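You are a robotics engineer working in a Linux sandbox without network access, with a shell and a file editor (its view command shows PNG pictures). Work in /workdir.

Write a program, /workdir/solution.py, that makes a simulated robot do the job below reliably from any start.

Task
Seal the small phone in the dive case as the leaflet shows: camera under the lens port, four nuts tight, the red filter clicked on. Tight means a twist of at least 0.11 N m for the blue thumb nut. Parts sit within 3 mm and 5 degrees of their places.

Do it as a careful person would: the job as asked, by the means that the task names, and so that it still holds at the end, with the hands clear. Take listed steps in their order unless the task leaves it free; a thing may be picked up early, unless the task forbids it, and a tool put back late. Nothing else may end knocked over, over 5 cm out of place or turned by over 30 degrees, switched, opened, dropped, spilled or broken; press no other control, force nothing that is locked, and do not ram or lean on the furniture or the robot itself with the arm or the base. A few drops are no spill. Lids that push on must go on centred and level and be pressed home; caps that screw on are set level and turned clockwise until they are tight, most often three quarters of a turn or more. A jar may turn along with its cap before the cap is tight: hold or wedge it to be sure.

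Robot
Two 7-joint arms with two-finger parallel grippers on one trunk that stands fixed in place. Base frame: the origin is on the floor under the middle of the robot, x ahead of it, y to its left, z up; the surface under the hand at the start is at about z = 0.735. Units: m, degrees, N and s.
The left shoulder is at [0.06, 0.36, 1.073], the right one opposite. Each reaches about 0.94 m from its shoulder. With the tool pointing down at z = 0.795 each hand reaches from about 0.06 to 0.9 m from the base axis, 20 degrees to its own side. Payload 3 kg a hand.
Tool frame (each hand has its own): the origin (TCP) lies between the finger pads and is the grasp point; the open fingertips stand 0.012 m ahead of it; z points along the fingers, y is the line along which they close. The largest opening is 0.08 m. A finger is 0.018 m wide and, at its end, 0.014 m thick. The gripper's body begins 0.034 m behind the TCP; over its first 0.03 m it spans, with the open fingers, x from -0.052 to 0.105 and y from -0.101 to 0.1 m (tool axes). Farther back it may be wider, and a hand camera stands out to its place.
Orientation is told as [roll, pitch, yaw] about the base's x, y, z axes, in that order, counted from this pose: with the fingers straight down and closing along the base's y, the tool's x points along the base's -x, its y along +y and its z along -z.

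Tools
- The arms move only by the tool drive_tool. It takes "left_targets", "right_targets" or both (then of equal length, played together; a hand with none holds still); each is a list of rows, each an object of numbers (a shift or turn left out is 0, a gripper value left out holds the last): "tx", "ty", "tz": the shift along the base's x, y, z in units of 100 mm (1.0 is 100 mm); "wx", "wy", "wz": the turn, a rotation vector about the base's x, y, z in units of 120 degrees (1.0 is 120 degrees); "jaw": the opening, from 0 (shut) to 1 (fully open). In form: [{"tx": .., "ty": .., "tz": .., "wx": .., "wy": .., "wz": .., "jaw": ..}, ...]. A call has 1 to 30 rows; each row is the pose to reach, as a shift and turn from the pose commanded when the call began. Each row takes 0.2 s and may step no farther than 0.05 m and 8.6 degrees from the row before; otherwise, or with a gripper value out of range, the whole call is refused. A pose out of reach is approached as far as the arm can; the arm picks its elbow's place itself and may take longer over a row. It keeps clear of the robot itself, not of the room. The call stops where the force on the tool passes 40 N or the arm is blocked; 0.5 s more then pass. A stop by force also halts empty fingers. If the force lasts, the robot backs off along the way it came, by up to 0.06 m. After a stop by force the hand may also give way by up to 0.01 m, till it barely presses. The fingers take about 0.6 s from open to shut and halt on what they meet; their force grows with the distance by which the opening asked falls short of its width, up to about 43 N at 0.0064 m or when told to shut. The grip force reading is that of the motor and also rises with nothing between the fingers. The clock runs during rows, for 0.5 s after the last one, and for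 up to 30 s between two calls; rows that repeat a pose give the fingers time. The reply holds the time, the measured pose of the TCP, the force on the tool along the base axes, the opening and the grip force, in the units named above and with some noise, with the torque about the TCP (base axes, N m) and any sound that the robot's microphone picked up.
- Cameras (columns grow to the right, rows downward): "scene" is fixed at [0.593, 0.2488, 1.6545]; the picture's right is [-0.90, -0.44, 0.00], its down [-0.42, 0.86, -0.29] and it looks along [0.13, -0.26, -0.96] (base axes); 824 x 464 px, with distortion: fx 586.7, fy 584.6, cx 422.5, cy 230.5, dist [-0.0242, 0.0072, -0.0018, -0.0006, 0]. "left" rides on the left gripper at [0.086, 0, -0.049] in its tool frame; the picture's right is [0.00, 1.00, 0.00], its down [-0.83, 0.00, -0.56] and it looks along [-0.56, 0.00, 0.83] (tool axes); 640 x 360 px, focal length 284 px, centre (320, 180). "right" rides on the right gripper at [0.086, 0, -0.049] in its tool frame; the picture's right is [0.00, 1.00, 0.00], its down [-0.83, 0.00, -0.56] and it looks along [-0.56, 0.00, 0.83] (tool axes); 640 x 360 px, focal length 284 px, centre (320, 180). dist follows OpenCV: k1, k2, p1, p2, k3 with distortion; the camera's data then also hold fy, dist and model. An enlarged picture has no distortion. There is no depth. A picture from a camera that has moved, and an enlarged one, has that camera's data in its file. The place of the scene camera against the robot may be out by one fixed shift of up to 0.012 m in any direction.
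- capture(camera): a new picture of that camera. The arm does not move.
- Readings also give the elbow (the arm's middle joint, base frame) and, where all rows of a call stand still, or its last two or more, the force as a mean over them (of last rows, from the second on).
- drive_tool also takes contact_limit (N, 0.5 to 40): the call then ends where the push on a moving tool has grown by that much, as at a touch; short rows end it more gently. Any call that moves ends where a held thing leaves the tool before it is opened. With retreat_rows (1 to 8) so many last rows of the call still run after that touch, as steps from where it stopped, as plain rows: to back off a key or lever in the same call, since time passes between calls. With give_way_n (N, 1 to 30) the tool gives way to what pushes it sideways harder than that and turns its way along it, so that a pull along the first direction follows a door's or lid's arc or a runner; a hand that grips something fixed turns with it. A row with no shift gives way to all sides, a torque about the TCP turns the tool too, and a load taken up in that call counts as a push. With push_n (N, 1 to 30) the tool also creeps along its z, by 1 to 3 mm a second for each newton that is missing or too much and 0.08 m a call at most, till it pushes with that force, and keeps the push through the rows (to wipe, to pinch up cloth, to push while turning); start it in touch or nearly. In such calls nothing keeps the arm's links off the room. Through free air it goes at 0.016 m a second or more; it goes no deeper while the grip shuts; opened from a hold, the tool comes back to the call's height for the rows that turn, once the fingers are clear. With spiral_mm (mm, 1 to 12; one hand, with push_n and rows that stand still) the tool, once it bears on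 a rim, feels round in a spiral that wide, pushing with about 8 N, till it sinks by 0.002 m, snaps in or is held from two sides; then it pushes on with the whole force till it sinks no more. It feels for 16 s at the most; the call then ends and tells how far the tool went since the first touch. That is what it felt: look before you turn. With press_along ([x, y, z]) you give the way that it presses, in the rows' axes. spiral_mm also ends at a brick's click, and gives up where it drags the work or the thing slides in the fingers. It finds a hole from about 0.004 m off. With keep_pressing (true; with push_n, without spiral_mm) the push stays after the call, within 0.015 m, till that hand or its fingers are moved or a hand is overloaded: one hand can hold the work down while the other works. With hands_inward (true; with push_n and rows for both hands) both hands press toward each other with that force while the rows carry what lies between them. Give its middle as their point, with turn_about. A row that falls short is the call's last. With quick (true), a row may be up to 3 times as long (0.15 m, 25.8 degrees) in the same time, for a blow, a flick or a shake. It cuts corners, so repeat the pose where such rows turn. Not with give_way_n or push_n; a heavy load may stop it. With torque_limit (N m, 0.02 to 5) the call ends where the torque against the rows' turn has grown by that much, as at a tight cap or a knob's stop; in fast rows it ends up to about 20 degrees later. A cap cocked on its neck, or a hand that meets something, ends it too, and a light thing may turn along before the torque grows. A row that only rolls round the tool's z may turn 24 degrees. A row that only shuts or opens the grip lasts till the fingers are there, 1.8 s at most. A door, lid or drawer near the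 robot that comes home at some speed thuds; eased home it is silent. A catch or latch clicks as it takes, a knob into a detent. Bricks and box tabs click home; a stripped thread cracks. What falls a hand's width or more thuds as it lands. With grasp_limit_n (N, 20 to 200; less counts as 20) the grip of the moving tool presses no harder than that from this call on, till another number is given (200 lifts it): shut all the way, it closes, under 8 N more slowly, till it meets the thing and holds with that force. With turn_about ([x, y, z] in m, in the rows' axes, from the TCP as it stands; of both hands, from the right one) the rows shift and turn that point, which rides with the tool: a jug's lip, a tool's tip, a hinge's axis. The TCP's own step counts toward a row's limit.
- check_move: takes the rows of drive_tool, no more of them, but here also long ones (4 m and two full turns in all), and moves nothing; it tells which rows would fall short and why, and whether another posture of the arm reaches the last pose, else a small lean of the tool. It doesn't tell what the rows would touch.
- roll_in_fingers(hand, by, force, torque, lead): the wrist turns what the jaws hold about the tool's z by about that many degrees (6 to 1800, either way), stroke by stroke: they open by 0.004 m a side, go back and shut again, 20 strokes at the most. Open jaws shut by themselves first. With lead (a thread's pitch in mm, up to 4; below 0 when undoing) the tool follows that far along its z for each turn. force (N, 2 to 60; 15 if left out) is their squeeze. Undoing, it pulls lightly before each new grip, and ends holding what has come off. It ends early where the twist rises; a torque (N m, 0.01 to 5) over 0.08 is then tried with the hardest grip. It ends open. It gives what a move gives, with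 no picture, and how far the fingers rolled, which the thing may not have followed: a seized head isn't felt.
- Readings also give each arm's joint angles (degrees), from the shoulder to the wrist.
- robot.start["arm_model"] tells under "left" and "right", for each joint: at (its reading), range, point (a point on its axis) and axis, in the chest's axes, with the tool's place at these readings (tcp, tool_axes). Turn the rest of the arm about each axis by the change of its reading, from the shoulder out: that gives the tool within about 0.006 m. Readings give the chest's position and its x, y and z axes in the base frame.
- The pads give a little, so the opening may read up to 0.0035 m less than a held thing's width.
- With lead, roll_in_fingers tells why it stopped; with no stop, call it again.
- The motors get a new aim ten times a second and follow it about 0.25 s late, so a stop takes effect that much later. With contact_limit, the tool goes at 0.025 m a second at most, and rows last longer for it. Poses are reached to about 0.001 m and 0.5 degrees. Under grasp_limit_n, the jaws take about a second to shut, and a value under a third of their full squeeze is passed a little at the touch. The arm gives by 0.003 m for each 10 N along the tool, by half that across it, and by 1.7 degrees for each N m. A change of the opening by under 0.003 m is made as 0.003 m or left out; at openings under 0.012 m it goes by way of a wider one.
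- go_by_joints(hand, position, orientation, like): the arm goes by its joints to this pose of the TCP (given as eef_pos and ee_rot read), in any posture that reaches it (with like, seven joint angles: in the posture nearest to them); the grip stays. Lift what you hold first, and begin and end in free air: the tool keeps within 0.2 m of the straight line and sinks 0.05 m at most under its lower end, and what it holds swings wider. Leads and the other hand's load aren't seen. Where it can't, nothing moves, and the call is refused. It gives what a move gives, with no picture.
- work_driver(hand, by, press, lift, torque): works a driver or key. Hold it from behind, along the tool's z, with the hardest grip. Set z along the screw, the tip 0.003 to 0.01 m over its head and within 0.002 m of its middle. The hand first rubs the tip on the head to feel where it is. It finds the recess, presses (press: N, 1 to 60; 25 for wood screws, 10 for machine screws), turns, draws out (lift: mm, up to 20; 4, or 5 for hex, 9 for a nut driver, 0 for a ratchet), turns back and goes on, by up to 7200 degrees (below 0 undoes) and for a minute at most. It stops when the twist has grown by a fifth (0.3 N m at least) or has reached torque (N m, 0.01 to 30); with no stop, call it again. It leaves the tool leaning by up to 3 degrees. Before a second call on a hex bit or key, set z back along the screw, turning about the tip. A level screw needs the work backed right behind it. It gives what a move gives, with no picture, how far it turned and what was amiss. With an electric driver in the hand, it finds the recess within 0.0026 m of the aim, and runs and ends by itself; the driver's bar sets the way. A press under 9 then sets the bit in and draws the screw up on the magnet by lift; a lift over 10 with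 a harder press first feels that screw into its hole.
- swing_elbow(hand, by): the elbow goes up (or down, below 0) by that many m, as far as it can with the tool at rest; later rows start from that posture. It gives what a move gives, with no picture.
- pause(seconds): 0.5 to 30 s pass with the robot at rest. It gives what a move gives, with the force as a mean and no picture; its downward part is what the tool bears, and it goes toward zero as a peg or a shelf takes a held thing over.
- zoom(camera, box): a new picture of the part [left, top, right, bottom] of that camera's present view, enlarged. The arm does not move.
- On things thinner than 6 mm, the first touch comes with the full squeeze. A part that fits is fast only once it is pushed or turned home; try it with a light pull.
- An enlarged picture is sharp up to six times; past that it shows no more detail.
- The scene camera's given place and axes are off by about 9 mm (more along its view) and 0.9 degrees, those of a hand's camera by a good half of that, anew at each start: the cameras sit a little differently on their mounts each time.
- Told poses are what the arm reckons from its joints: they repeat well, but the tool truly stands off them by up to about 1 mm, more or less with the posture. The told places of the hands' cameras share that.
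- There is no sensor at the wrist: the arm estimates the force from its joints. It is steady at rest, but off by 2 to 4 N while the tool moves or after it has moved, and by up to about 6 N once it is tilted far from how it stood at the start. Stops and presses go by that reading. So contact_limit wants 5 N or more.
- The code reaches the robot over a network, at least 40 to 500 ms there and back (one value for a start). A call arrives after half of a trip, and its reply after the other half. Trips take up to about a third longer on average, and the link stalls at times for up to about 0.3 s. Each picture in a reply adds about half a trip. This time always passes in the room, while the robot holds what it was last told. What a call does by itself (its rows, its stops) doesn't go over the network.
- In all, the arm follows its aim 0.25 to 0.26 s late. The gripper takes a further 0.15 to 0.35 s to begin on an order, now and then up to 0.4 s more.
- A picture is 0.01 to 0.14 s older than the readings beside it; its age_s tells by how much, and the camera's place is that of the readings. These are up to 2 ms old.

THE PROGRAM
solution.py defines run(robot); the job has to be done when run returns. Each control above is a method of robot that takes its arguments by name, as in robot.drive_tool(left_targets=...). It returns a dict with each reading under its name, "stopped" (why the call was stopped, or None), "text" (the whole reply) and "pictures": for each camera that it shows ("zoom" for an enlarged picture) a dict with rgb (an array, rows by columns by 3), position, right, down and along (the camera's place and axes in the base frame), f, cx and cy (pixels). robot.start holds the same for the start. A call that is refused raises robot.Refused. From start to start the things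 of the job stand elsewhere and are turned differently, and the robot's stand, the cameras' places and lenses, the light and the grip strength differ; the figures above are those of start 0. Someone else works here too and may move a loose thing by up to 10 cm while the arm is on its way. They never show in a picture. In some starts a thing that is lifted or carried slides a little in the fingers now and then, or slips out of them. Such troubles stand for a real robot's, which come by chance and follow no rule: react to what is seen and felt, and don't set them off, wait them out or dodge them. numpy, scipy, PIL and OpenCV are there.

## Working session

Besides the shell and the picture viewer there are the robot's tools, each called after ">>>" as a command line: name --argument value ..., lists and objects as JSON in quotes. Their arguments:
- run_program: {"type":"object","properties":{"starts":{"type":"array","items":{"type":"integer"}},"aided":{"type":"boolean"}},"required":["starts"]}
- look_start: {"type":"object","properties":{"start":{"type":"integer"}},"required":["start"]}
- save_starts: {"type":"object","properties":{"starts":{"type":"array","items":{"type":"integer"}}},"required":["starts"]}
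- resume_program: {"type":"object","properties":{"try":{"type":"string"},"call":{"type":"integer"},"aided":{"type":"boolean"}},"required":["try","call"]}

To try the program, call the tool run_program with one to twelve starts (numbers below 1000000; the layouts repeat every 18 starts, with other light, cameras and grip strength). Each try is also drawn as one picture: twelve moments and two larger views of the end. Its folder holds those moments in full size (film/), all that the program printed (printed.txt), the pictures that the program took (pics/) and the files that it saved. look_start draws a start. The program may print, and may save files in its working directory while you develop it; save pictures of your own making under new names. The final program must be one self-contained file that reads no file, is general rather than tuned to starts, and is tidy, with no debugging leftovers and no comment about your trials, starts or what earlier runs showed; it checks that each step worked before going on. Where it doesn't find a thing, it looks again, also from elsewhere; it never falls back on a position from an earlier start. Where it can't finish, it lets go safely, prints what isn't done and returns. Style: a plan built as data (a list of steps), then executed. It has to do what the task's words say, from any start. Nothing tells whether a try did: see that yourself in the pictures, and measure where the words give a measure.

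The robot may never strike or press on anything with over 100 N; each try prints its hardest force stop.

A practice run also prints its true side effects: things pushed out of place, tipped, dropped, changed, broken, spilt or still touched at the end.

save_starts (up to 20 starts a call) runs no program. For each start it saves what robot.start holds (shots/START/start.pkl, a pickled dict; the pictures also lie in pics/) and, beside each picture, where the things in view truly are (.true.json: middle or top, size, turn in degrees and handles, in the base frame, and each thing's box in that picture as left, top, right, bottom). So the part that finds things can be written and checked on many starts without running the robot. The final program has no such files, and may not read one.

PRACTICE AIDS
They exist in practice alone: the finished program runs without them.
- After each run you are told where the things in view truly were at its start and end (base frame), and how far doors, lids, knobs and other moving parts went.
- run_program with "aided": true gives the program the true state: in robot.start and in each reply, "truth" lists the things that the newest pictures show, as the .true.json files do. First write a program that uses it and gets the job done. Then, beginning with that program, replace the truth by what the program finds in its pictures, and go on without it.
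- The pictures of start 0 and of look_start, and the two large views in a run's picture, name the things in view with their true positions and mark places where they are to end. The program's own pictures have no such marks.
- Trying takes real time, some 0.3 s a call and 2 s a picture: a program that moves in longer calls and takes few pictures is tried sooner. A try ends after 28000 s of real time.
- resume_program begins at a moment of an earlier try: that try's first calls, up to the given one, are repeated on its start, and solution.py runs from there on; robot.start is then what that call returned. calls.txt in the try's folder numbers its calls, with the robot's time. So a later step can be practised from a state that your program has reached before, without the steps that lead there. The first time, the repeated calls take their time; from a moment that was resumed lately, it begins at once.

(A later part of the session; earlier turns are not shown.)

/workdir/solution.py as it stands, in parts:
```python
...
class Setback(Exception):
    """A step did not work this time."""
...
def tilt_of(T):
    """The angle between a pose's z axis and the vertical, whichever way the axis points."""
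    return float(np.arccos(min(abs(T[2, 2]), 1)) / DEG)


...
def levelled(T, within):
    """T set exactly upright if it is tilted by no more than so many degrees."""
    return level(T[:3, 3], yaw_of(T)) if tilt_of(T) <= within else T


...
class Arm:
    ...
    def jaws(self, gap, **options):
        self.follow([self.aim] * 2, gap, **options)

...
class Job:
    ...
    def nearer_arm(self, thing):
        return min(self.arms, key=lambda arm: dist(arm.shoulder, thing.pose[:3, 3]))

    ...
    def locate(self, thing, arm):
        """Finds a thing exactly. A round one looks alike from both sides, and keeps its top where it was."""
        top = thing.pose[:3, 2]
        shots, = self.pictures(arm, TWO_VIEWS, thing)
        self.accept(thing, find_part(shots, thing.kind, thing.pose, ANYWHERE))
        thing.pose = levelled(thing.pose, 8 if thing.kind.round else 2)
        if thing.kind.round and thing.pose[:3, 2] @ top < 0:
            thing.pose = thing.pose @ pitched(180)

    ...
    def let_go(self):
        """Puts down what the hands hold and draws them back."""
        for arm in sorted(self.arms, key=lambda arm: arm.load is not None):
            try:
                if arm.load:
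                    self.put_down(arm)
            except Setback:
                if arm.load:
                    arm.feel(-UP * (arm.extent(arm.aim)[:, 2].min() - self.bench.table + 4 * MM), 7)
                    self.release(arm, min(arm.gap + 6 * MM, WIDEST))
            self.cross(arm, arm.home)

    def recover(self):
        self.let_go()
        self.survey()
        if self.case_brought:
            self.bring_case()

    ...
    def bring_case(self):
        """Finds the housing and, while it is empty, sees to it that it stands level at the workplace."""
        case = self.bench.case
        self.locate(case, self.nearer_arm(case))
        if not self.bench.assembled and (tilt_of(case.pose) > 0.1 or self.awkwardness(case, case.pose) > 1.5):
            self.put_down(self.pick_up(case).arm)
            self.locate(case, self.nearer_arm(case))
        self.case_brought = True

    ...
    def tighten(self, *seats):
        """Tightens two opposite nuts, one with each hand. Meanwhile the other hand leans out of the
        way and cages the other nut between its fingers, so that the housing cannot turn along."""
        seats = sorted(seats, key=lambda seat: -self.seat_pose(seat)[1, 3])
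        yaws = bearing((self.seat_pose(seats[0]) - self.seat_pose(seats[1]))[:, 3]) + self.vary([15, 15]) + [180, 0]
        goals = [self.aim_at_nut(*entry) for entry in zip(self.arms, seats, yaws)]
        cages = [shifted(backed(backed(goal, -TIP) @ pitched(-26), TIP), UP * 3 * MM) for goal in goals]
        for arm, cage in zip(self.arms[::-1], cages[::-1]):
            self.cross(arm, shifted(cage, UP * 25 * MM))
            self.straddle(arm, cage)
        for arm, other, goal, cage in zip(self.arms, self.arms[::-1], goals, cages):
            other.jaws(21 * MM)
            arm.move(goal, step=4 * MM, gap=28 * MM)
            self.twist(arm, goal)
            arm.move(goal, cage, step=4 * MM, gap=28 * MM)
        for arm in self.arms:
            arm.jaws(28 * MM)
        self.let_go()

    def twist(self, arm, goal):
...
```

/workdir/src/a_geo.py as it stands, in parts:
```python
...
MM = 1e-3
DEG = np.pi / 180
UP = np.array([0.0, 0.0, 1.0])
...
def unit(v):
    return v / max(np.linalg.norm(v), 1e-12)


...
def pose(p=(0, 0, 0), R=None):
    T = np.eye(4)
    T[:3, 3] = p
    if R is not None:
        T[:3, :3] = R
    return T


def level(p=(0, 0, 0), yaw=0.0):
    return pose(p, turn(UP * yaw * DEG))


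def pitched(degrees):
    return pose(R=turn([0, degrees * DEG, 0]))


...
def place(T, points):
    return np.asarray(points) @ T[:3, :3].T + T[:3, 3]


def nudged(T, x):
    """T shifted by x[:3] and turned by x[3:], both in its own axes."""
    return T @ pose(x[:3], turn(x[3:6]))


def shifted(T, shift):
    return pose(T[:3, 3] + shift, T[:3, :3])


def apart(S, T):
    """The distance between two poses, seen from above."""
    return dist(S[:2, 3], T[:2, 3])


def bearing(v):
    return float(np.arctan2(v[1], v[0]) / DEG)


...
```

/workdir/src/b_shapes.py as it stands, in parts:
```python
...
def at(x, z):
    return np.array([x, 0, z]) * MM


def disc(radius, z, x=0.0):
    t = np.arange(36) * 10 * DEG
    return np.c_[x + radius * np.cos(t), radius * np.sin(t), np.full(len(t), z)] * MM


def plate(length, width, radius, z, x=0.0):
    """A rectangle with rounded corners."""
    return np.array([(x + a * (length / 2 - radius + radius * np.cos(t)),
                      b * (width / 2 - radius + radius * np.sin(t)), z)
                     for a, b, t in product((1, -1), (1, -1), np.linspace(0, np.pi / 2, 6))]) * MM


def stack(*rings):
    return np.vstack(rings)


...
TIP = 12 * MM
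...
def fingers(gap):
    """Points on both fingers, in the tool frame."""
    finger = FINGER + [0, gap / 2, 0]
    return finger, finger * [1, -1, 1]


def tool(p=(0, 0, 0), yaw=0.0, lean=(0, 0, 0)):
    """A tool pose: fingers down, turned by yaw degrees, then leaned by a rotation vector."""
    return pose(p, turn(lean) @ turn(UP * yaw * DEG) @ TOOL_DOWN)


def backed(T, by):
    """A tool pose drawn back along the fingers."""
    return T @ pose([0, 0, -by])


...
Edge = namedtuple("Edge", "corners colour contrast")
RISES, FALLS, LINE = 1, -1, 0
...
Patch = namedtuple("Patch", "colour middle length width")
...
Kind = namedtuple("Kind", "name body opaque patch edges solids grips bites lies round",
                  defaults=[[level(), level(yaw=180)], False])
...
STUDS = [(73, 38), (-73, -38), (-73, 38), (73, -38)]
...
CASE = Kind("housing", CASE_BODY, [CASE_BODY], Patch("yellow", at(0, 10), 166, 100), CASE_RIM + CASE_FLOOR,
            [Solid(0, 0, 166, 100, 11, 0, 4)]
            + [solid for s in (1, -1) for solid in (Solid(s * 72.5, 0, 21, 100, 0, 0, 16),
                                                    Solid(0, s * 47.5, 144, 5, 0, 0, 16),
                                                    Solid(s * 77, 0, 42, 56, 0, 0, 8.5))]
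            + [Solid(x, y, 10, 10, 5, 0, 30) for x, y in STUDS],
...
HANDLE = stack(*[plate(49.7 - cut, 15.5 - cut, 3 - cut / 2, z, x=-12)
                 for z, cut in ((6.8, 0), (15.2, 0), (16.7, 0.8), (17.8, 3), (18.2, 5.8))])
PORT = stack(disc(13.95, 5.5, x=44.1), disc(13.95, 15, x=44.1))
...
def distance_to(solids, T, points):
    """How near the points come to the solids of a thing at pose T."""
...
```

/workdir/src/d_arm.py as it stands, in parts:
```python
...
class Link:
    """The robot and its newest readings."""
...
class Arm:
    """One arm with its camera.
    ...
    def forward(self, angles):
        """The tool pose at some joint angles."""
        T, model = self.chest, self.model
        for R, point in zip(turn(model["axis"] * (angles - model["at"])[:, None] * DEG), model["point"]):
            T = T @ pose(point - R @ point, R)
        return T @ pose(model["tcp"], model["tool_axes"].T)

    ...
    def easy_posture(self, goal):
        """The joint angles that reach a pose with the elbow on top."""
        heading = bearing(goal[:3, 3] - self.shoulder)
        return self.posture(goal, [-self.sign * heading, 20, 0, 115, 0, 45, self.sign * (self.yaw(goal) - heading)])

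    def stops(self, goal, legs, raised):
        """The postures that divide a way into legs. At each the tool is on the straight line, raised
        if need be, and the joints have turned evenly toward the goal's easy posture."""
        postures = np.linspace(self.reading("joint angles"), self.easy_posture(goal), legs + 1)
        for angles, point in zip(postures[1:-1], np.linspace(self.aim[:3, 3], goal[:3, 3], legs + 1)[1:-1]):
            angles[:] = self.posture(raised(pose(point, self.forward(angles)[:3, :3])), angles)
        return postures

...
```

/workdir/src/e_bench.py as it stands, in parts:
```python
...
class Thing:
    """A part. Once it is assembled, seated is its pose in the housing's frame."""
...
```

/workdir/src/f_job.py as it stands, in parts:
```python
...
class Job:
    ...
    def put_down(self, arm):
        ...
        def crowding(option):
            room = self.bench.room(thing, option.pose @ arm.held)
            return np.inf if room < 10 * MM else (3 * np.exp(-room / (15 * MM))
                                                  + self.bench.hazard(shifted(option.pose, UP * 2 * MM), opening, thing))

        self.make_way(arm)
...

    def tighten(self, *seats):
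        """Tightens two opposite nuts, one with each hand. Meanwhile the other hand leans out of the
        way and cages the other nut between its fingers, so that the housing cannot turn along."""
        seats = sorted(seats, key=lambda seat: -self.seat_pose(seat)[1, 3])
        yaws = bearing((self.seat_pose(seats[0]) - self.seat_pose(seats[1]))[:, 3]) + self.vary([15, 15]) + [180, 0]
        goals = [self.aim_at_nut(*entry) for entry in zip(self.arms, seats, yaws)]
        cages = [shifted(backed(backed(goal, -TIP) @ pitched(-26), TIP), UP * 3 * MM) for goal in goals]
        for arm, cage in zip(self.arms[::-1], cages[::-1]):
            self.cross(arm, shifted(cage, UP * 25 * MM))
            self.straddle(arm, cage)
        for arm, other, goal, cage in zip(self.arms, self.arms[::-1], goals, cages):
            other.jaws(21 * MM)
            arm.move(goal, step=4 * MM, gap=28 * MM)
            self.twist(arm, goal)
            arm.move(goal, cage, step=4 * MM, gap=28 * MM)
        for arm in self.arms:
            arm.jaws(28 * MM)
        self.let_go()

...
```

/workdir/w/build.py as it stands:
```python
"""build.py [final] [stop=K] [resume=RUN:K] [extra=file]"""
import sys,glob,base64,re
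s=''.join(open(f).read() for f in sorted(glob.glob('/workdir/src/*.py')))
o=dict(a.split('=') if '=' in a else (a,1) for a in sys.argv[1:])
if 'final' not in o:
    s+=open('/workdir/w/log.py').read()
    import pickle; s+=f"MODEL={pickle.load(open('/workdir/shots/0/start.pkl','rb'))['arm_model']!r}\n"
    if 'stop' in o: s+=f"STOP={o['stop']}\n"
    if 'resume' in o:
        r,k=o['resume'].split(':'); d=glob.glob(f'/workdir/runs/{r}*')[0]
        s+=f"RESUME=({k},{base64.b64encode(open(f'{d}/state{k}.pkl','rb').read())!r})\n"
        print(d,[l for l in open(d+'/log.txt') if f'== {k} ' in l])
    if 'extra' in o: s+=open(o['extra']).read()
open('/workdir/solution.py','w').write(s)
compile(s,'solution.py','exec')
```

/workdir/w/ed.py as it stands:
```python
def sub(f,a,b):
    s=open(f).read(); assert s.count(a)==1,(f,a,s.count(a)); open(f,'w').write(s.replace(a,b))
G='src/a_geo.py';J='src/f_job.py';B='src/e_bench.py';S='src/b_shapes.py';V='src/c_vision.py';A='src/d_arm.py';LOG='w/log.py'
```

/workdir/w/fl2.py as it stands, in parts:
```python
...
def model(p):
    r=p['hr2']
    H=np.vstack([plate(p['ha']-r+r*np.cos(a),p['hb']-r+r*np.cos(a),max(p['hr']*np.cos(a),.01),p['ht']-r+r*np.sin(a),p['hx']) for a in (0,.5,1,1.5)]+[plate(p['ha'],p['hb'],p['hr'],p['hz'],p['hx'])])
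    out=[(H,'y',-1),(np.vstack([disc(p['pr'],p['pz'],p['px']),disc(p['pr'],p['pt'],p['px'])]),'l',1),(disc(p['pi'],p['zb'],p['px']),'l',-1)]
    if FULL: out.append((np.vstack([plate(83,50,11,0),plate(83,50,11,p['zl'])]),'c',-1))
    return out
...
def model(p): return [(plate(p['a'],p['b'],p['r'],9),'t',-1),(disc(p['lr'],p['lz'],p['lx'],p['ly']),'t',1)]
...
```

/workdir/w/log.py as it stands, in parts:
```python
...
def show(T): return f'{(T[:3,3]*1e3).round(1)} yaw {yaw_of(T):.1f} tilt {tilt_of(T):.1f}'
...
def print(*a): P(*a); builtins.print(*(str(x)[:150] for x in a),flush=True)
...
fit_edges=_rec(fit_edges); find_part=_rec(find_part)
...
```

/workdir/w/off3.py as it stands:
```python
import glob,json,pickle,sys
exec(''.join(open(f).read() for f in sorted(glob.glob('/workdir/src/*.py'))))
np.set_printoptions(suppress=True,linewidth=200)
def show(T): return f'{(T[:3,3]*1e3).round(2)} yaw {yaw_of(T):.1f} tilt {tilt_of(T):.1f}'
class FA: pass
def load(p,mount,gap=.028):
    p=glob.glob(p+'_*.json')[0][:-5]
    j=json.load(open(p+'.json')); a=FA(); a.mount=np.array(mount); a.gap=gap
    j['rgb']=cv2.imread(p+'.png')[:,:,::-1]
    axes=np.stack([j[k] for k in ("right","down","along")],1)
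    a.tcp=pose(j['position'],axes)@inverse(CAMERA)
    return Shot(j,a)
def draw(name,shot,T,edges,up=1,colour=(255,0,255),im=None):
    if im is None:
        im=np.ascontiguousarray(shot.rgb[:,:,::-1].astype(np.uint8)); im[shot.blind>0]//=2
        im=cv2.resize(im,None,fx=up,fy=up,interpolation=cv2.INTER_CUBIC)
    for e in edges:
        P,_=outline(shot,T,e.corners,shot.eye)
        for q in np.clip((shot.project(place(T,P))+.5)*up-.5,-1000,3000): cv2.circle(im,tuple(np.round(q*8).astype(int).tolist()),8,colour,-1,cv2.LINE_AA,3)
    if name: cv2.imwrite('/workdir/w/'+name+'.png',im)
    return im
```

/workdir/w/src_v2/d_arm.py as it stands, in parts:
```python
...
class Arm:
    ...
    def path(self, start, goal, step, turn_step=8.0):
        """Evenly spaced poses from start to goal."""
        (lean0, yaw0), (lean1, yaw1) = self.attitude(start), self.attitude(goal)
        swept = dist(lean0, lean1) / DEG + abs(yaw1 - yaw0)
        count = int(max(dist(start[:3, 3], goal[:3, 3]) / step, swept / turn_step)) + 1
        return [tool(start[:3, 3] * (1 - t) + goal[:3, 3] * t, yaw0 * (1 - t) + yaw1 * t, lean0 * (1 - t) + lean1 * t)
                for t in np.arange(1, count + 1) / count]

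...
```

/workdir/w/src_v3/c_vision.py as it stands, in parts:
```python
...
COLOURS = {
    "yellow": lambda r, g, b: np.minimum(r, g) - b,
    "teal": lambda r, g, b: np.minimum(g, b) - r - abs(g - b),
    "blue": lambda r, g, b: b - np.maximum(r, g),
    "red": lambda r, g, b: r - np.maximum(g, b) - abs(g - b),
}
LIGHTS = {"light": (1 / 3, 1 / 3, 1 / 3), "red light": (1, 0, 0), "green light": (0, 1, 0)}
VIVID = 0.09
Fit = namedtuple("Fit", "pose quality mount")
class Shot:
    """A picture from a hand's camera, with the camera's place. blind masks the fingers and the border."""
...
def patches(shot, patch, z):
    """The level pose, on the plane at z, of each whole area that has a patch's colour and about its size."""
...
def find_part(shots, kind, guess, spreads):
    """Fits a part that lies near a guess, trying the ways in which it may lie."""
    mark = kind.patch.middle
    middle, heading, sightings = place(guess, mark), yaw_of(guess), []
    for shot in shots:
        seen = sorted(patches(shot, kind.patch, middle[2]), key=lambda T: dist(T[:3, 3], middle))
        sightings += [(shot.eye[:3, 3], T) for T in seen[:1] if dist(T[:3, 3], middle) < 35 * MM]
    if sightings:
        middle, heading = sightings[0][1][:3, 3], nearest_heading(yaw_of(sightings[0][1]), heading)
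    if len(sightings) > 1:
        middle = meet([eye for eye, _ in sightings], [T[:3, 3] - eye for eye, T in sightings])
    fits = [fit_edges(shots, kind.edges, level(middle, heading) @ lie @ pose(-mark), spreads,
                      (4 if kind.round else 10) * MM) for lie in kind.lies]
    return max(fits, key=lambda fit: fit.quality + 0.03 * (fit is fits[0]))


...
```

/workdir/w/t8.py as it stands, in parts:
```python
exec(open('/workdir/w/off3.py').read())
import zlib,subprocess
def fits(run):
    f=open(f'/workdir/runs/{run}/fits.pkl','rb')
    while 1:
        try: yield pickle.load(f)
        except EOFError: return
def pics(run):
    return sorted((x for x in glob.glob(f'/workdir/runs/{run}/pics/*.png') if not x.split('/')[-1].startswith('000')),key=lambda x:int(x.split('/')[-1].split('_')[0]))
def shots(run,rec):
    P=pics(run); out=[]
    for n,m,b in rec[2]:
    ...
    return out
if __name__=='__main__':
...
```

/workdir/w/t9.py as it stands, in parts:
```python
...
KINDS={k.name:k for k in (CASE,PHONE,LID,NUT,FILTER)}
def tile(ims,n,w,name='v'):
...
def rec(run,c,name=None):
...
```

```bash
cd /workdir && cat > w/t16.py <<'E'
exec(open('w/t9.py').read())
import os
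from multiprocessing import Pool
LOW=0
def channel(self, colour):
    if colour not in self.channels:
        self.channels[colour] = (np.log(self.rgb @ np.float32(LIGHTS[colour]) + 20) / 3 if colour in LIGHTS else
                                 np.maximum(COLOURS[colour](*self.rgb.transpose(2, 0, 1)) / (self.rgb.sum(2) + 60),LOW))
    return self.channels[colour]
Shot.channel=channel
def job(run):
    global LOW
    out=[]; F=list(fits(run)); n=0
    for i,r in enumerate(F):
        if r[0]=='fit_edges' and len(r[3][0])==2 and r[3][0][1][2]==0:
            thru=len(r[2])==1 and len(F[i-1][3][0])==3 and F[i-1][1]==r[1]-1
            n+=1
            if not thru and n%5: continue
            E=[Edge(*e) for e in r[3][0]]; T,sp,reach=r[3][1:]; res=[]
            for LOW in (0,-0.03,-0.06):
                sh=shots(run,r); a=fit_edges(sh,E,T,sp,reach); res.append(a)
            out.append((thru,run,r[1],[a.quality for a in res],[apart(a.pose,res[0].pose)*1e3 for a in res[1:]]))
    return out
runs=sorted(os.path.basename(d) for d in glob.glob('runs/03[35]*'))
with Pool(2) as p: R=sum(p.map(job,runs),[])
for t in (True,False):
    Q=np.array([r[3] for r in R if r[0]==t]); D=np.array([r[4] for r in R if r[0]==t])
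    print(t,len(Q),np.percentile(Q,[0,5,25,50],axis=0).round(2).T,np.percentile(D,[50,95,100],axis=0).round(2).T)
for r in R:
    if min(r[3])<0.6: print(r[:3],np.round(r[3],2),np.round(r[4],2))
E
python w/t16.py; python -c "
import pickle,numpy as np
m=pickle.load(open('shots/0/start.pkl','rb'))['arm_model']
for s in m: print(s,m[s]['range'])"
```

```text
True 36 [[0.22 0.27 0.33 0.79]
 [0.69 0.79 0.82 0.83]
 [0.69 0.79 0.82 0.83]] [[0.02 0.04 0.07]
 [0.03 0.04 0.06]]
False 157 [[0.5  0.79 0.85 0.9 ]
 [0.56 0.8  0.88 0.91]
 [0.56 0.8  0.88 0.91]] [[0.02 0.06 0.28]
 [0.02 0.07 0.29]]
(True, '033_start11', 249) [0.26 0.8  0.8 ] [0.03 0.03]
(True, '033_start11', 304) [0.28 0.85 0.84] [0.04 0.03]
(True, '033_start11', 359) [0.27 0.8  0.8 ] [0.03 0.04]
(True, '033_start11', 414) [0.31 0.83 0.83] [0.04 0.04]
(True, '033_start11', 512) [0.27 0.84 0.81] [0.03 0.03]
(True, '033_start11', 567) [0.22 0.84 0.84] [0.02 0.03]
(False, '033_start23', 522) [0.5  0.56 0.56] [0.1 0.1]
(True, '035_start28', 220) [0.33 0.86 0.86] [0.02 0.03]
(True, '035_start28', 278) [0.34 0.82 0.82] [0.02 0.02]
(True, '035_start28', 335) [0.33 0.82 0.82] [0.03 0.03]
(True, '035_start28', 392) [0.36 0.84 0.84] [0.03 0.04]
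(True, '035_start28', 449) [0.34 0.81 0.81] [0.02 0.03]
(True, '035_start28', 506) [0.31 0.83 0.82] [0.03 0.03]
(True, '035_start28', 563) [0.28 0.83 0.83] [0.02 0.03]
(True, '035_start28', 620) [0.33 0.82 0.82] [0.02 0.04]
left [[-164.0, 164.0], [-99.0, 99.0], [-164.0, 164.0], [6.0, 174.0], [-164.0, 164.0], [-33.0, 179.0], [-209.0, 119.0]]
right [[-164.0, 164.0], [-99.0, 99.0], [-164.0, 164.0], [6.0, 174.0], [-164.0, 164.0], [-33.0, 179.0], [-209.0, 119.0]]
```

```bash
cd /workdir && cat > w/t17.py <<'E'
exec(open('w/t9.py').read())
run='035_start36'
r=rec(run,57)[0]
sh=shots(run,r)
ims=[]
G=level([.7482,.0011,.740],-2.6)
for s in sh:
    ims.append(draw(None,s,G,CASE.edges)); print([show(T) for T in patches(s,CASE.patch,.75)])
tile(ims,3,533)
E
python w/t17.py
```

```text
[]
[]
[]
['[752.28 -13.83 750.  ] yaw 177.5 tilt 0.0']
[]
[]
```

View /workdir/w/v.png

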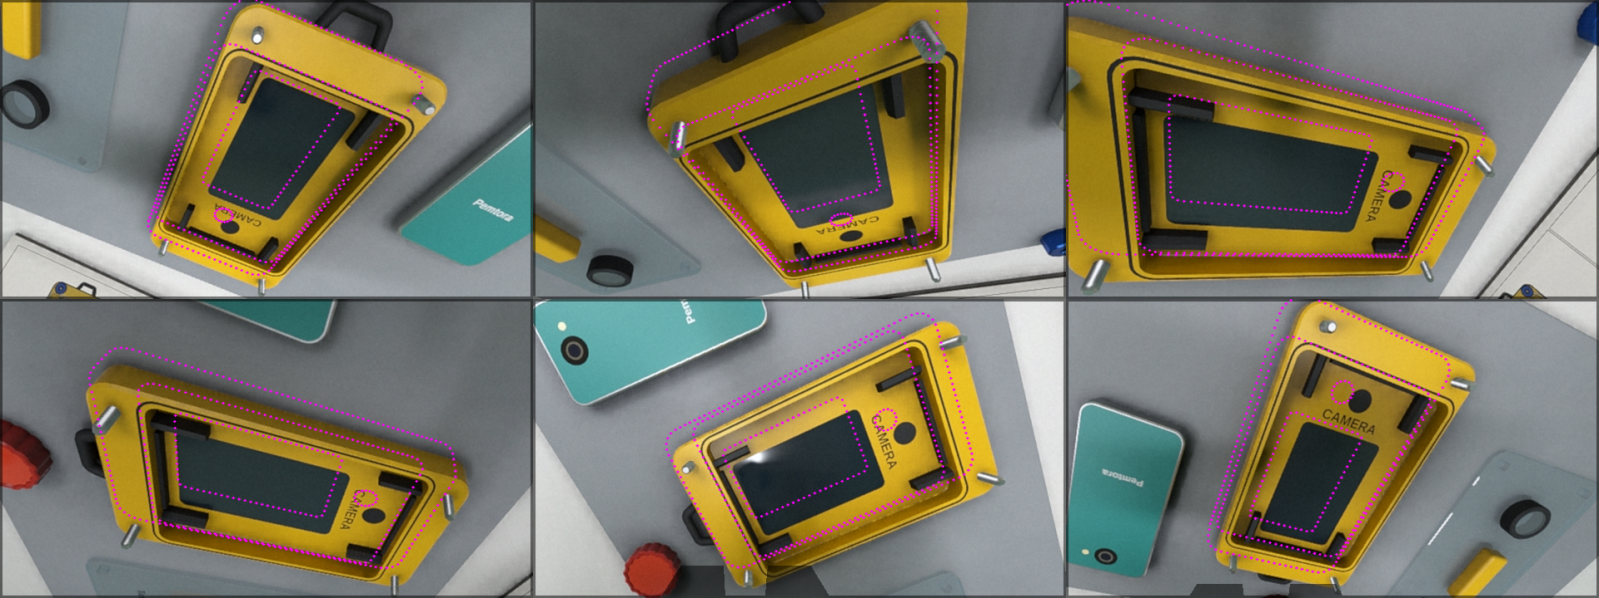

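```bash
cd /workdir && cp -r src w/src_v4 && python - <<'E'
exec(open('w/ed.py').read())
sub(V,'''            self.channels[colour] = (np.log(self.rgb @ np.float32(LIGHTS[colour]) + 20) / 3 if colour in LIGHTS else
                                     np.maximum(COLOURS[colour](*self.rgb.transpose(2, 0, 1)), 0) / (self.rgb.sum(2) + 60))
''','''            if colour in LIGHTS:
                self.channels[colour] = np.log(self.rgb @ np.float32(LIGHTS[colour]) + 20) / 3
            else:
                strength = COLOURS[colour](*self.rgb.transpose(2, 0, 1)) / (self.rgb.sum(2) + 60)
                self.channels[colour] = np.maximum(strength, -VIVID / 3)
''')
sub(V,'''    fits = [fit_edges(shots, kind.edges, level(middle, heading) @ lie @ pose(-mark), spreads,
                      (4 if kind.round else 10) * MM) for lie in kind.lies]
''','''    reach = (28 if len(spreads) > 6 else 4 if kind.round else 10) * MM
    fits = [fit_edges(shots, kind.edges, level(middle, heading) @ lie @ pose(-mark), spreads, reach)
            for lie in kind.lies]
''')
E
cat > w/t18.py <<'E'
exec(open('w/t9.py').read())
import os
from multiprocessing import Pool
def job(run):
    out=[]; F=[r for r in fits(run) if r[0]=='find_part' and len(r[3][2])==12][:2]; rng=np.random.default_rng(hash(run)%1000)
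    for r in F:
        ref=Fit(*r[4]); sh=shots(run,r); a=find_part(sh,CASE,*r[3][1:])
        line=f'{run} c{r[1]} q {ref.quality:.2f}->{a.quality:.2f} dm {np.linalg.norm((a.mount-ref.mount)[:3])*1e3:.1f} |'
        for k in range(3):
            m=a.mount+np.r_[unit(rng.normal(size=3))*17*MM,unit(rng.normal(size=3))*1.5*DEG]
            for s in sh: s.mount=m; s.eye=nudged(s.told,m)
            b=find_part(sh,CASE,shifted(a.pose,np.r_[rng.normal(size=2)*8*MM,0]),r[3][2])
            line+=f' {b.quality:.2f} {apart(b.pose,a.pose)*1e3:.1f} {(b.pose-a.pose)[2,3]*1e3:.1f};'
        out.append(line)
    return out
runs=sorted(os.path.basename(d) for d in glob.glob('runs/035*'))
with Pool(2) as p: print('\n'.join(sum(p.map(job,runs),[])))
E
time python w/t18.py
```

```text
035_start19 c38 q 0.95->0.95 dm 0.0 | 0.95 0.0 0.0; 0.95 0.0 -0.0; 0.95 0.0 0.0;
035_start19 c57 q 0.88->0.87 dm 0.0 | 0.87 0.0 0.0; 0.88 0.0 -0.0; 0.87 0.0 -0.0;
035_start22 c38 q 0.92->0.89 dm 0.0 | 0.89 0.0 0.0; 0.89 0.0 0.0; 0.89 0.0 0.0;
035_start22 c57 q 0.95->0.93 dm 0.0 | 0.93 0.0 0.0; 0.93 0.0 0.0; 0.93 0.0 0.0;
035_start24 c38 q 0.93->0.89 dm 0.1 | 0.89 0.0 -0.0; 0.88 0.0 -0.0; 0.89 0.0 -0.0;
035_start24 c57 q 0.95->0.95 dm 0.2 | 0.95 0.0 0.0; 0.95 0.0 0.0; 0.95 0.0 -0.0;
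035_start26 c38 q 0.78->0.78 dm 0.0 | 0.78 0.0 0.0; 0.78 0.0 0.0; 0.78 0.0 0.0;
035_start26 c57 q 0.92->0.92 dm 0.0 | 0.92 0.0 0.0; 0.92 0.0 0.0; 0.92 0.0 -0.0;
035_start28 c39 q 0.92->0.93 dm 0.1 | 0.93 0.0 0.0; 0.93 0.0 -0.0; 0.93 0.0 -0.0;
035_start28 c58 q 0.97->0.97 dm 0.1 | 0.97 0.0 -0.0; 0.97 0.0 -0.0; 0.97 0.0 -0.0;
035_start29 c38 q 0.85->0.85 dm 0.1 | 0.85 0.0 0.0; 0.85 0.0 0.0; 0.85 0.0 -0.0;
035_start29 c57 q 0.92->0.90 dm 0.0 | 0.91 0.0 -0.0; 0.91 0.0 0.0; 0.91 0.0 -0.0;
035_start31 c38 q 0.92->0.90 dm 0.0 | 0.90 0.0 0.0; 0.90 0.0 0.0; 0.90 0.0 0.0;
035_start31 c57 q 0.94->0.94 dm 0.0 | 0.94 0.0 0.0; 0.94 0.0 -0.0; 0.94 0.0 -0.0;
035_start32 c39 q 0.81->0.81 dm 0.0 | 0.81 0.0 -0.0; 0.81 0.0 -0.0; 0.81 0.0 -0.0;
035_start32 c58 q 0.81->0.81 dm 0.0 | 0.81 0.0 0.0; 0.81 0.0 0.0; 0.80 0.0 0.0;
035_start34 c38 q 0.89->0.89 dm 0.0 | 0.89 0.0 -0.0; 0.89 0.0 0.0; 0.89 0.0 0.0;
035_start34 c57 q 0.95->0.95 dm 0.0 | 0.95 0.0 0.0; 0.95 0.0 0.0; 0.95 0.0 -0.0;
035_start36 c38 q 0.96->0.96 dm 0.0 | 0.96 0.0 0.0; 0.96 0.0 0.0; 0.96 0.0 0.0;
035_start36 c57 q 0.16->0.84 dm 13.9 | 0.84 0.0 -0.0; 0.84 0.0 0.0; 0.84 0.0 -0.0;
035_start38 c39 q 0.77->0.77 dm 0.0 | 0.78 0.0 -0.0; 0.77 0.0 -0.0; 0.77 0.0 -0.0;
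035_start38 c58 q 0.90->0.87 dm 0.0 | 0.87 0.0 0.0; 0.87 0.0 -0.0; 0.87 0.0 0.0;
035_start39 c38 q 0.95->0.93 dm 0.1 | 0.93 0.0 0.0; 0.93 0.0 0.0; 0.93 0.0 0.0;
035_start39 c57 q 0.95->0.94 dm 0.1 | 0.94 0.0 0.0; 0.94 0.0 -0.0; 0.94 0.0 0.0;
real	0m24.890s
user	0m48.411s
sys	0m0.314s
```

```bash
cd /workdir && cat > w/t19.py <<'E'
exec(open('w/off3.py').read())
class R: start=pickle.load(open('shots/0/start.pkl','rb'))
link=Link(R); arms=[Arm(link,'left'),Arm(link,'right')]
def cage_of(goal,lean=26): return shifted(backed(backed(goal, -TIP) @ pitched(-lean), TIP), UP * 3 * MM)
for x,y,yaw in [(.387,-.019,-95.6),(.39,-.06,-93),(.405,.013,-93),(.36,0,-90),(.43,0,-90),(.46,0,-90),(.52,0,-90)]:
    C=level([x,y,.735],yaw)
    for pair in (STUDS[:2],STUDS[2:]):
        P=sorted((place(C,np.array([a,b,36])*MM) for a,b in pair),key=lambda p:-p[1]); d=bearing(P[0]-P[1]); s=f'{x} {y}'
        for arm,p,o in zip(arms,P,(180,0)):
            s+=f' | {arm.side} {(p[:2]*1e3).round()}'
            for off in (-20,0,20):
                g=cage_of(tool(p,d+o+off)); q=arm.easy_posture(g); s+=f' {off}:j3 {q[2]:.0f} j6 {q[5]:.0f}'
        print(s)
E
python w/t19.py; grep -h glide runs/035*/log.txt | cut -c1-250; grep -h "check:" runs/035*/log.txt | cut -c1-200 | head
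```

```text
0.387 -0.019 | left [356.  57.] -20:j3 -10 j6 20 0:j3 10 j6 -30 20:j3 4 j6 -31 | right [418. -95.] -20:j3 12 j6 17 0:j3 26 j6 19 20:j3 18 j6 29
0.387 -0.019 | left [432.  50.] -20:j3 16 j6 35 0:j3 26 j6 23 20:j3 41 j6 7 | right [342. -88.] -20:j3 -13 j6 -31 0:j3 22 j6 -31 20:j3 -24 j6 22
0.39 -0.06 | left [356.  15.] -20:j3 -14 j6 19 0:j3 9 j6 -28 20:j3 -2 j6 -30 | right [ 424. -135.] -20:j3 10 j6 20 0:j3 20 j6 23 20:j3 15 j6 32
0.39 -0.06 | left [432.  11.] -20:j3 17 j6 33 0:j3 32 j6 19 20:j3 42 j6 2 | right [ 348. -131.] -20:j3 2 j6 -31 0:j3 -43 j6 25 20:j3 -16 j6 22
0.405 0.013 | left [371.  88.] -20:j3 -10 j6 21 0:j3 10 j6 -30 20:j3 8 j6 -31 | right [439. -62.] -20:j3 45 j6 -1 0:j3 34 j6 17 20:j3 18 j6 31
0.405 0.013 | left [447.  84.] -20:j3 15 j6 35 0:j3 24 j6 24 20:j3 42 j6 7 | right [363. -58.] -20:j3 -9 j6 -31 0:j3 21 j6 -31 20:j3 -19 j6 21
0.36 0 | left [322.  73.] -20:j3 -22 j6 22 0:j3 -48 j6 26 20:j3 -10 j6 -31 | right [398. -73.] -20:j3 15 j6 17 0:j3 24 j6 20 20:j3 17 j6 30
0.36 0 | left [398.  73.] -20:j3 17 j6 30 0:j3 24 j6 20 20:j3 15 j6 17 | right [322. -73.] -20:j3 -10 j6 -31 0:j3 -45 j6 24 20:j3 -22 j6 22
0.43 0 | left [392.  73.] -20:j3 -9 j6 20 0:j3 11 j6 -28 20:j3 3 j6 -31 | right [468. -73.] -20:j3 42 j6 6 0:j3 26 j6 23 20:j3 16 j6 35
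0.43 0 | left [468.  73.] -20:j3 16 j6 35 0:j3 26 j6 23 20:j3 42 j6 6 | right [392. -73.] -20:j3 3 j6 -31 0:j3 11 j6 -28 20:j3 -9 j6 20
0.46 0 | left [422.  73.] -20:j3 -3 j6 18 0:j3 15 j6 -24 20:j3 2 j6 -29 | right [498. -73.] -20:j3 38 j6 10 0:j3 24 j6 26 20:j3 15 j6 38
0.46 0 | left [498.  73.] -20:j3 15 j6 38 0:j3 24 j6 26 20:j3 38 j6 10 | right [422. -73.] -20:j3 2 j6 -29 0:j3 15 j6 -24 20:j3 2 j6 16
0.52 0 | left [482.  73.] -20:j3 40 j6 -4 0:j3 23 j6 -16 20:j3 6 j6 -23 | right [558. -73.] -20:j3 32 j6 17 0:j3 20 j6 32 20:j3 14 j6 44
0.52 0 | left [558.  73.] -20:j3 13 j6 44 0:j3 20 j6 32 20:j3 32 j6 17 | right [482. -73.] -20:j3 6 j6 -23 0:j3 23 j6 -16 20:j3 42 j6 -4
[  257.7 c181 p50]    glide left [427.9   0.  810.9] yaw 90.4 tilt 0.0 [27.2 41.9  0.7 96.8 -0.6 40.7 13.5] [ 17. -20.  -1.  37.   1. -17. -59.] low 797 err 234.8 t 1.6 real 0.8
[  102.9 c99 p33]    glide right [394.5  72.7 818.3] yaw 180.0 tilt 0.0 [ 42.8  25.8  -0.3 125.2  -0.2  29.    6.2] [10. -1.  0.  2.  0. -1. 46.] low 807 err 95.2 t 2.5 real 1.2
[  794.2 c424 p113]    glide right [433.7   5.7 820.6] yaw -18.3 tilt 0.0 [ 37.4  32.1   1.7 113.6  -1.2  34.  -80.4] [  7. -11.  -2.  19.   1.  -8. -37.] low 800 err 101.8 t 2.9 real 1.4
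```

```bash
cd /workdir && python - <<'E'
exec(open('w/ed.py').read())
sub(A,'''    def stops(self, goal''','''    def slack(self, goal):
        """How many degrees the joints keep from their ends at a pose."""
        return float(abs(self.model["range"].T - self.easy_posture(goal)).min())

    def stops(self, goal''')
sub(J,'''    def tighten(self, *seats):''','''    def cage(self, arm, goal):
        """A pose in which the hand leans back from a nut's grip and keeps the nut between its fingers."""
        poses = [shifted(backed(backed(goal, -TIP) @ level(yaw=yaw) @ pitched(-26), TIP), UP * 3 * MM)
                 for yaw in (0, 10, -10, 20, -20, 30, -30)]
        return max(poses, key=lambda T: min(arm.slack(T), 8))

    def tighten(self, *seats):''')
sub(J,'''        cages = [shifted(backed(backed(goal, -TIP) @ pitched(-26), TIP), UP * 3 * MM) for goal in goals]
''','''        cages = [self.cage(*entry) for entry in zip(self.arms, goals)]
''')
E
grep -B14 -A22 "Setback" runs/035_start19/log.txt | cut -c1-200; grep -h "roll_in" runs/035_start3[14]/log.txt | cut -c1-150 | sed -n 1,80p | awk '{print $1,$2,$7,$8,$9,$10,$11}' | tr '\n' ';' | cut -c1-3000
```

```text
[  256.1 c214 p59]   grasp lid right cost 0.0 final True lean 0 yaw 103 stretch 0.623 open 28 gap 15.6 grip 28.8 held [ 3.3 -0.  19.6] 0
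[  260.7 c218 p60]   fit lid q 1.00 [471.1  11.5 779. ] yaw -90.0 tilt 0.5 | d [0.9 0.5 0.1] 
[  260.7 c219 p61]   fit housing q 0.80 [471.2  10.7 735.5] yaw -90.1 tilt 0.0 | d [ 0.9 -0.1  0.5] 
[  267.2 c222 p61]    feel right 20.0 short 2.2 F [ 1.8 -0.6  0.1] gap 0.0156
[  277.7 c233 p65]   fit housing q 0.97 [471.3  10.7 735. ] yaw -90.1 tilt 0.2 | d [ 0.2 -0.1 -0.5] 
[  277.7 c233 p65]   fit lid q 1.00 [471.9  10.3 751.3] yaw -90.1 tilt 0.4 | d [ 0.7 -0.4 -0.2] 
[  277.7 c233 p65]   measured lid [ 0.3  0.6 16.3] yaw -0.0 tilt 0.4
[  277.7 c233 p65] == 7 set nut 1 on its stud  (real 159 s, table 735.1)
[  287.1 c240 p67]   fit nut q 0.91 [610.5  17.7 746.2] yaw 73.6 tilt 9.2 | d [-0.3  0.7 -0.2] 
[  294.3 c246 p68]   fit nut q 0.89 [610.3  17.6 746.2] yaw 73.3 tilt 9.1 | d [-0.1 -0.   0. ] 
[  298.8 c248 p68]    feel left 16.0 short 0.0 F [1.6 1.9 0.7] gap 0.0299
[  301.8 c250 p68]   grasp nut left cost 1.1 final True lean 9 yaw -122 stretch 0.575 open 30 gap 17.2 grip 28.5 held [-0.2  0.   9.9] 0
[  304.8 c253 p69]   fit nut q 0.98 [509.1 -62.8 811.7] yaw -164.7 tilt 9.2 | d [-0.2 -0.6  0.4] 
[  304.8 c254 p70]   fit housing q 0.96 [470.3  10.7 735.2] yaw -90.2 tilt 0.2 | d [-1.   0.1  0.2] 
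[  304.8 c254 p70] Setback at 'set nut 1 on its stud': the nut has turned in the fingers
[  313.7 c259 p70]    feel left 24.0 short 0.0 F [-1.1  2.4  6.4] gap 0.017
[  317.3 c261 p70]   put nut [570.1  11.3 740.8] yaw -150.0 tilt 1.7 lean 7
[  342.9 c282 p78]   board q 0.96
[  342.9 c282 p78]   board [742.9 -46.3 735.1] yaw 0.8 tilt 0.0 | housing [470.  11.]; phone [471.  10.]; lid [471.  10.]; nut [570.  11.]; nut [694. 164.]; nut [805. 214.]; nut [888.  56.]; filter [6
[  353.9 c289 p80]   fit housing q 0.97 [470.1  10.7 735. ] yaw -90.1 tilt 0.4 | d [-0.2 -0.1 -0.2] 
[  361.4 c295 p82]   fit nut q 0.88 [570.5  11.7 740. ] yaw 37.2 tilt 2.2 | d [ 0.3  0.5 -6.5] 
[  367.1 c301 p83]   fit nut q 0.95 [570.3  11.8 740.1] yaw 37.3 tilt 0.0 | d [-0.2  0.1  0. ] 
[  371.5 c303 p83]    feel left 16.0 short 0.0 F [0.9 0.  0.6] gap 0.03
[  374.6 c305 p83]   grasp nut left cost -0.3 final True lean 0 yaw 7 stretch 0.543 open 30 gap 16.3 grip 29.4 held [-0.3  0.   8.5] 0
[  380.8 c308 p84]   fit nut q 0.96 [508.1 -62.6 811.8] yaw -165.0 tilt 1.5 | d [-0.3 -0.3  0.4] 
[  380.8 c309 p85]   fit housing q 0.97 [470.3  10.8 735.2] yaw -90.2 tilt 0.2 | d [0.2 0.1 0.2] 
[  385.1 c311 p85]    feel left 10.5 short 0.0 F [0.4 2.5 3.3] gap 0.0163
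[  394.6 c322 p89]   fit housing q 0.94 [470.5  11.  734.7] yaw -89.9 tilt 0.2 | d [ 0.2  0.3 -0.5] 
[  394.6 c322 p89]   fit nut q 0.92 [508.8 -61.8 766.2] yaw -155.8 tilt 3.7 | d [0.6 0.5 0. ] 
[  394.6 c322 p89]   measured nut [72.9 38.1 31.5] yaw -65.9 tilt 3.7
[  394.6 c322 p89] == 8 screw nut 1 down  (real 233 s, table 735.1)
[  402.6 c326 p90]   fit housing q 0.96 [471.1  10.9 735.3] yaw -89.8 tilt 0.1 | d [ 0.6 -0.1  0.6] 
[  407.1 c328 p90]    feel right 14.0 short 0.0 F [1.  1.1 1.2] gap 0.0276
[  466.6 c329 p90]    roll_in_fingers ['fingers rolled: 760.0', 'strokes: 10']
[  473.8 c332 p91]   fit housing q 0.96 [471.4   9.5 735.3] yaw -90.1 tilt 0.2 | d [ 0.4 -1.4  0. ] 
[  479.3 c335 p91]    feel right 14.0 short 0.0 F [ 1.9 -0.8  0.4] gap 0.0272
[  519.8 c336 p91]    roll_in_fingers ['fingers rolled: 760.0', 'strokes: 5']
[ 383.2 rolled: 760.0', 'strokes: 5'] ;[ 436.1 rolled: 760.0', 'strokes: 5'] ;[ 495.8 rolled: 624.0', 'strokes: 6', 'stopped:;[ 598.4 rolled: 760.0', 'strokes: 5'] ;[ 651.4 rolled: 760.0', 'strokes: 5'] ;[ 703.5 rolled: 586.0', 'strokes: 5', 'stopped:;[ 801.3 rolled: 760.0', 'strokes: 5'] ;[ 862.8 rolled: 760.0', 'strokes: 7'] ;[ 923.2 rolled: 661.0', 'strokes: 6', 'stopped:;[ 1069.0 rolled: 760.0', 'strokes: 7'] ;[ 1121.5 rolled: 760.0', 'strokes: 5'] ;[ 1179.8 rolled: 624.0', 'strokes: 6', 'stopped:;[ 1236.9 rolled: 2.0', 'strokes: 2', 'stopped:;[ 1260.4 rolled: 27.0', 'strokes: 2', 'stopped:;[ 1284.2 rolled: 27.0', 'strokes: 2', 'stopped:;[ 1303.8 rolled: 1.0', 'strokes: 2', 'stopped:;[ 1326.0 rolled: 10.0', 'strokes: 2', 'stopped:;[ 1348.1 rolled: 11.0', 'strokes: 2', 'stopped:;[ 1410.0 rolled: 20.0', 'strokes: 2', 'stopped:;[ 1430.9 rolled: 0.0', 'strokes: 2', 'stopped:;[ 1450.6 rolled: 1.0', 'strokes: 2', 'stopped:;[ 1470.0 rolled: 10.0',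 'strokes: 2', 'stopped:;[ 1493.0 rolled: 20.0', 'strokes: 2', 'stopped:;[ 1514.0 rolled: 1.0', 'strokes: 2', 'stopped:;[ 371.2 rolled: 760.0', 'strokes: 5'] ;[ 423.9 rolled: 760.0', 'strokes: 5'] ;[ 490.6 rolled: 631.0', 'strokes: 8', 'stopped:;[ 584.9 rolled: 760.0', 'strokes: 5'] ;[ 637.5 rolled: 760.0', 'strokes: 5'] ;[ 704.6 rolled: 632.0', 'strokes: 8', 'stopped:;[ 794.3 rolled: 760.0', 'strokes: 5'] ;[ 846.5 rolled: 760.0', 'strokes: 5'] ;[ 905.7 rolled: 660.0', 'strokes: 6', 'stopped:;[ 1054.8 rolled: 760.0', 'strokes: 7'] ;[ 1107.8 rolled: 760.0', 'strokes: 5'] ;[ 1165.3 rolled: 624.0', 'strokes: 6', 'stopped:;[ 1219.7 rolled: 2.0', 'strokes: 2', 'stopped:;[ 1239.9 rolled: 2.0', 'strokes: 2', 'stopped:;[ 1260.4 rolled: 2.0', 'strokes: 2', 'stopped:;[ 1280.8 rolled: 2.0', 'strokes: 2', 'stopped:;[ 1301.0 rolled: 1.0', 'strokes: 2', 'stopped:;[ 1321.6 rolled: 2.0', 'strokes: 2', 'stopped:;[ 1379.3 rolled: 1.0', 'strokes: 2', 'stopped:;[ 1399.5 rolled: 2.0', 'strokes: 2', 'stopped:;[ 1420.3 rolled: 2.0', 'strokes: 2', 'stopped:;[ 1441.7 rolled: 25.0', 'strokes: 2', 'stopped:;[ 1463.2 rolled: 1.0', 'strokes: 2', 'stopped:;[ 1483.0 rolled: 0.0', 'strokes: 2', 'stopped:;
```

```bash
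cd /workdir && python - <<'E'
exec(open('w/ed.py').read())
sub(J,"levelled(thing.pose, 8 if thing.kind.round else 2)","levelled(thing.pose, 12 if thing.kind.round else 2)")
sub(J,'''        """Puts down what the hands hold and draws them back."""
''','''        """Opens the hands that carry nothing, puts down what the others hold and draws them back."""
        for arm in self.arms:
            if not arm.load and arm.gap < 26 * MM:
                arm.jaws(28 * MM)
''')
sub(J,'''        for arm in self.arms:
            arm.jaws(28 * MM)
        self.let_go()
''','''        self.let_go()
''')
sub(J,'''            self.locate(case, self.nearer_arm(case))
        self.case_brought = True
''','''            self.locate(case, self.nearer_arm(case))
            if tilt_of(case.pose) > 0.1:
                raise Setback("the housing does not stand level")
        self.case_brought = True
''')
E
python w/build.py final; awk 'length>118{print FILENAME":"FNR": "$0}' src/*.py; python -m pyflakes solution.py 2>&1 | head; python - <<'E'
import re,collections,ast
s=open('/workdir/solution.py').read()
t=ast.parse(s)
names=set()
for n in ast.walk(t):
    if isinstance(n,(ast.FunctionDef,ast.ClassDef)): names.add(n.name)
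for n in t.body:
    if isinstance(n,ast.Assign):
        for x in ast.walk(n.targets[0]):
            if isinstance(x,ast.Name): names.add(x.id)
print([n for n in names if len(re.findall(r'\b'+n+r'\b',s))<2])
print(len(s.split('\n')))
E
```

```text
src/b_shapes.py:120: LID = Kind("lid", stack(plate(166, 100, 11, 0), plate(166, 100, 11, 5)), [HANDLE, PORT], Patch("yellow", at(-12, 13), 50, 16),
src/b_shapes.py:121:            [Edge(HANDLE, "yellow", FALLS), Edge(PORT, "light", RISES), Edge(disc(10.2, 15.3, x=44.1), "light", FALLS)],
src/c_vision.py:92:         fits = all(0.55 * size < side < 1.2 * size + 16 for side, size in zip(sorted(sides), (patch.width, patch.length)))
src/c_vision.py:200:         shape = cv2.fillConvexPoly(np.ones((161, 161), np.float32), cv2.convexHull(corners.round().astype(np.int32)), 0)
src/d_arm.py:116:         return np.array([self.forward(angles) for leg in zip(postures, postures[1:]) for angles in np.linspace(*leg, 10)])
src/e_bench.py:80:                 self.loose = [thing for thing in self.loose if thing.kind is not kind] + [Thing(kind, T) for T in seen]
src/e_bench.py:114:                         + [distance_to(thing.kind.solids, thing.pose, points) for thing in self.things if thing is not ignore])
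src/f_job.py:265:                                                   + self.bench.hazard(shifted(option.pose, UP * 2 * MM), opening, thing))
python3.13: No module named pyflakes
[]
1361
```

```bash
cd /workdir && python - <<'E'
exec(open('w/ed.py').read())
sub(S,'''LID = Kind("lid", stack(plate(166, 100, 11, 0), plate(166, 100, 11, 5)), [HANDLE, PORT], Patch("yellow", at(-12, 13), 50, 16),
           [Edge(HANDLE, "yellow", FALLS), Edge(PORT, "light", RISES), Edge(disc(10.2, 15.3, x=44.1), "light", FALLS)],
''','''LID_BODY = stack(plate(166, 100, 11, 0), plate(166, 100, 11, 5))
LENS = disc(10.2, 15.3, x=44.1)
LID = Kind("lid", LID_BODY, [HANDLE, PORT], Patch("yellow", at(-12, 13), 50, 16),
           [Edge(HANDLE, "yellow", FALLS), Edge(PORT, "light", RISES), Edge(LENS, "light", FALLS)],
''')
sub(V,'''        fits = all(0.55 * size < side < 1.2 * size + 16 for side, size in zip(sorted(sides), (patch.width, patch.length)))
''','''        fits = all(0.55 * size < side < 1.2 * size + 16
                   for side, size in zip(sorted(sides), (patch.width, patch.length)))
''')
sub(V,'''        shape = cv2.fillConvexPoly(np.ones((161, 161), np.float32), cv2.convexHull(corners.round().astype(np.int32)), 0)
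''','''        hull = cv2.convexHull(corners.round().astype(np.int32))
        shape = cv2.fillConvexPoly(np.ones((161, 161), np.float32), hull, 0)
''')
sub(A,'''        return np.array([self.forward(angles) for leg in zip(postures, postures[1:]) for angles in np.linspace(*leg, 10)])
''','''        return np.array([self.forward(angles) for leg in zip(postures, postures[1:])
                         for angles in np.linspace(*leg, 10)])
''')
sub(B,'''                self.loose = [thing for thing in self.loose if thing.kind is not kind] + [Thing(kind, T) for T in seen]
''','''                self.loose = [thing for thing in self.loose if thing.kind is not kind]
                self.loose += [Thing(kind, T) for T in seen]
''')
sub(B,'''                        + [distance_to(thing.kind.solids, thing.pose, points) for thing in self.things if thing is not ignore])
''','''                        + [distance_to(thing.kind.solids, thing.pose, points)
                           for thing in self.things if thing is not ignore])
''')
sub(J,'''            return np.inf if room < 10 * MM else (3 * np.exp(-room / (15 * MM))
                                                  + self.bench.hazard(shifted(option.pose, UP * 2 * MM), opening, thing))
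''','''            if room < 10 * MM:
                return np.inf
            hazard = self.bench.hazard(shifted(option.pose, UP * 2 * MM), opening, thing)
            return 3 * np.exp(-room / (15 * MM)) + hazard
''')
E
python w/build.py
```

```text
(no output)
```

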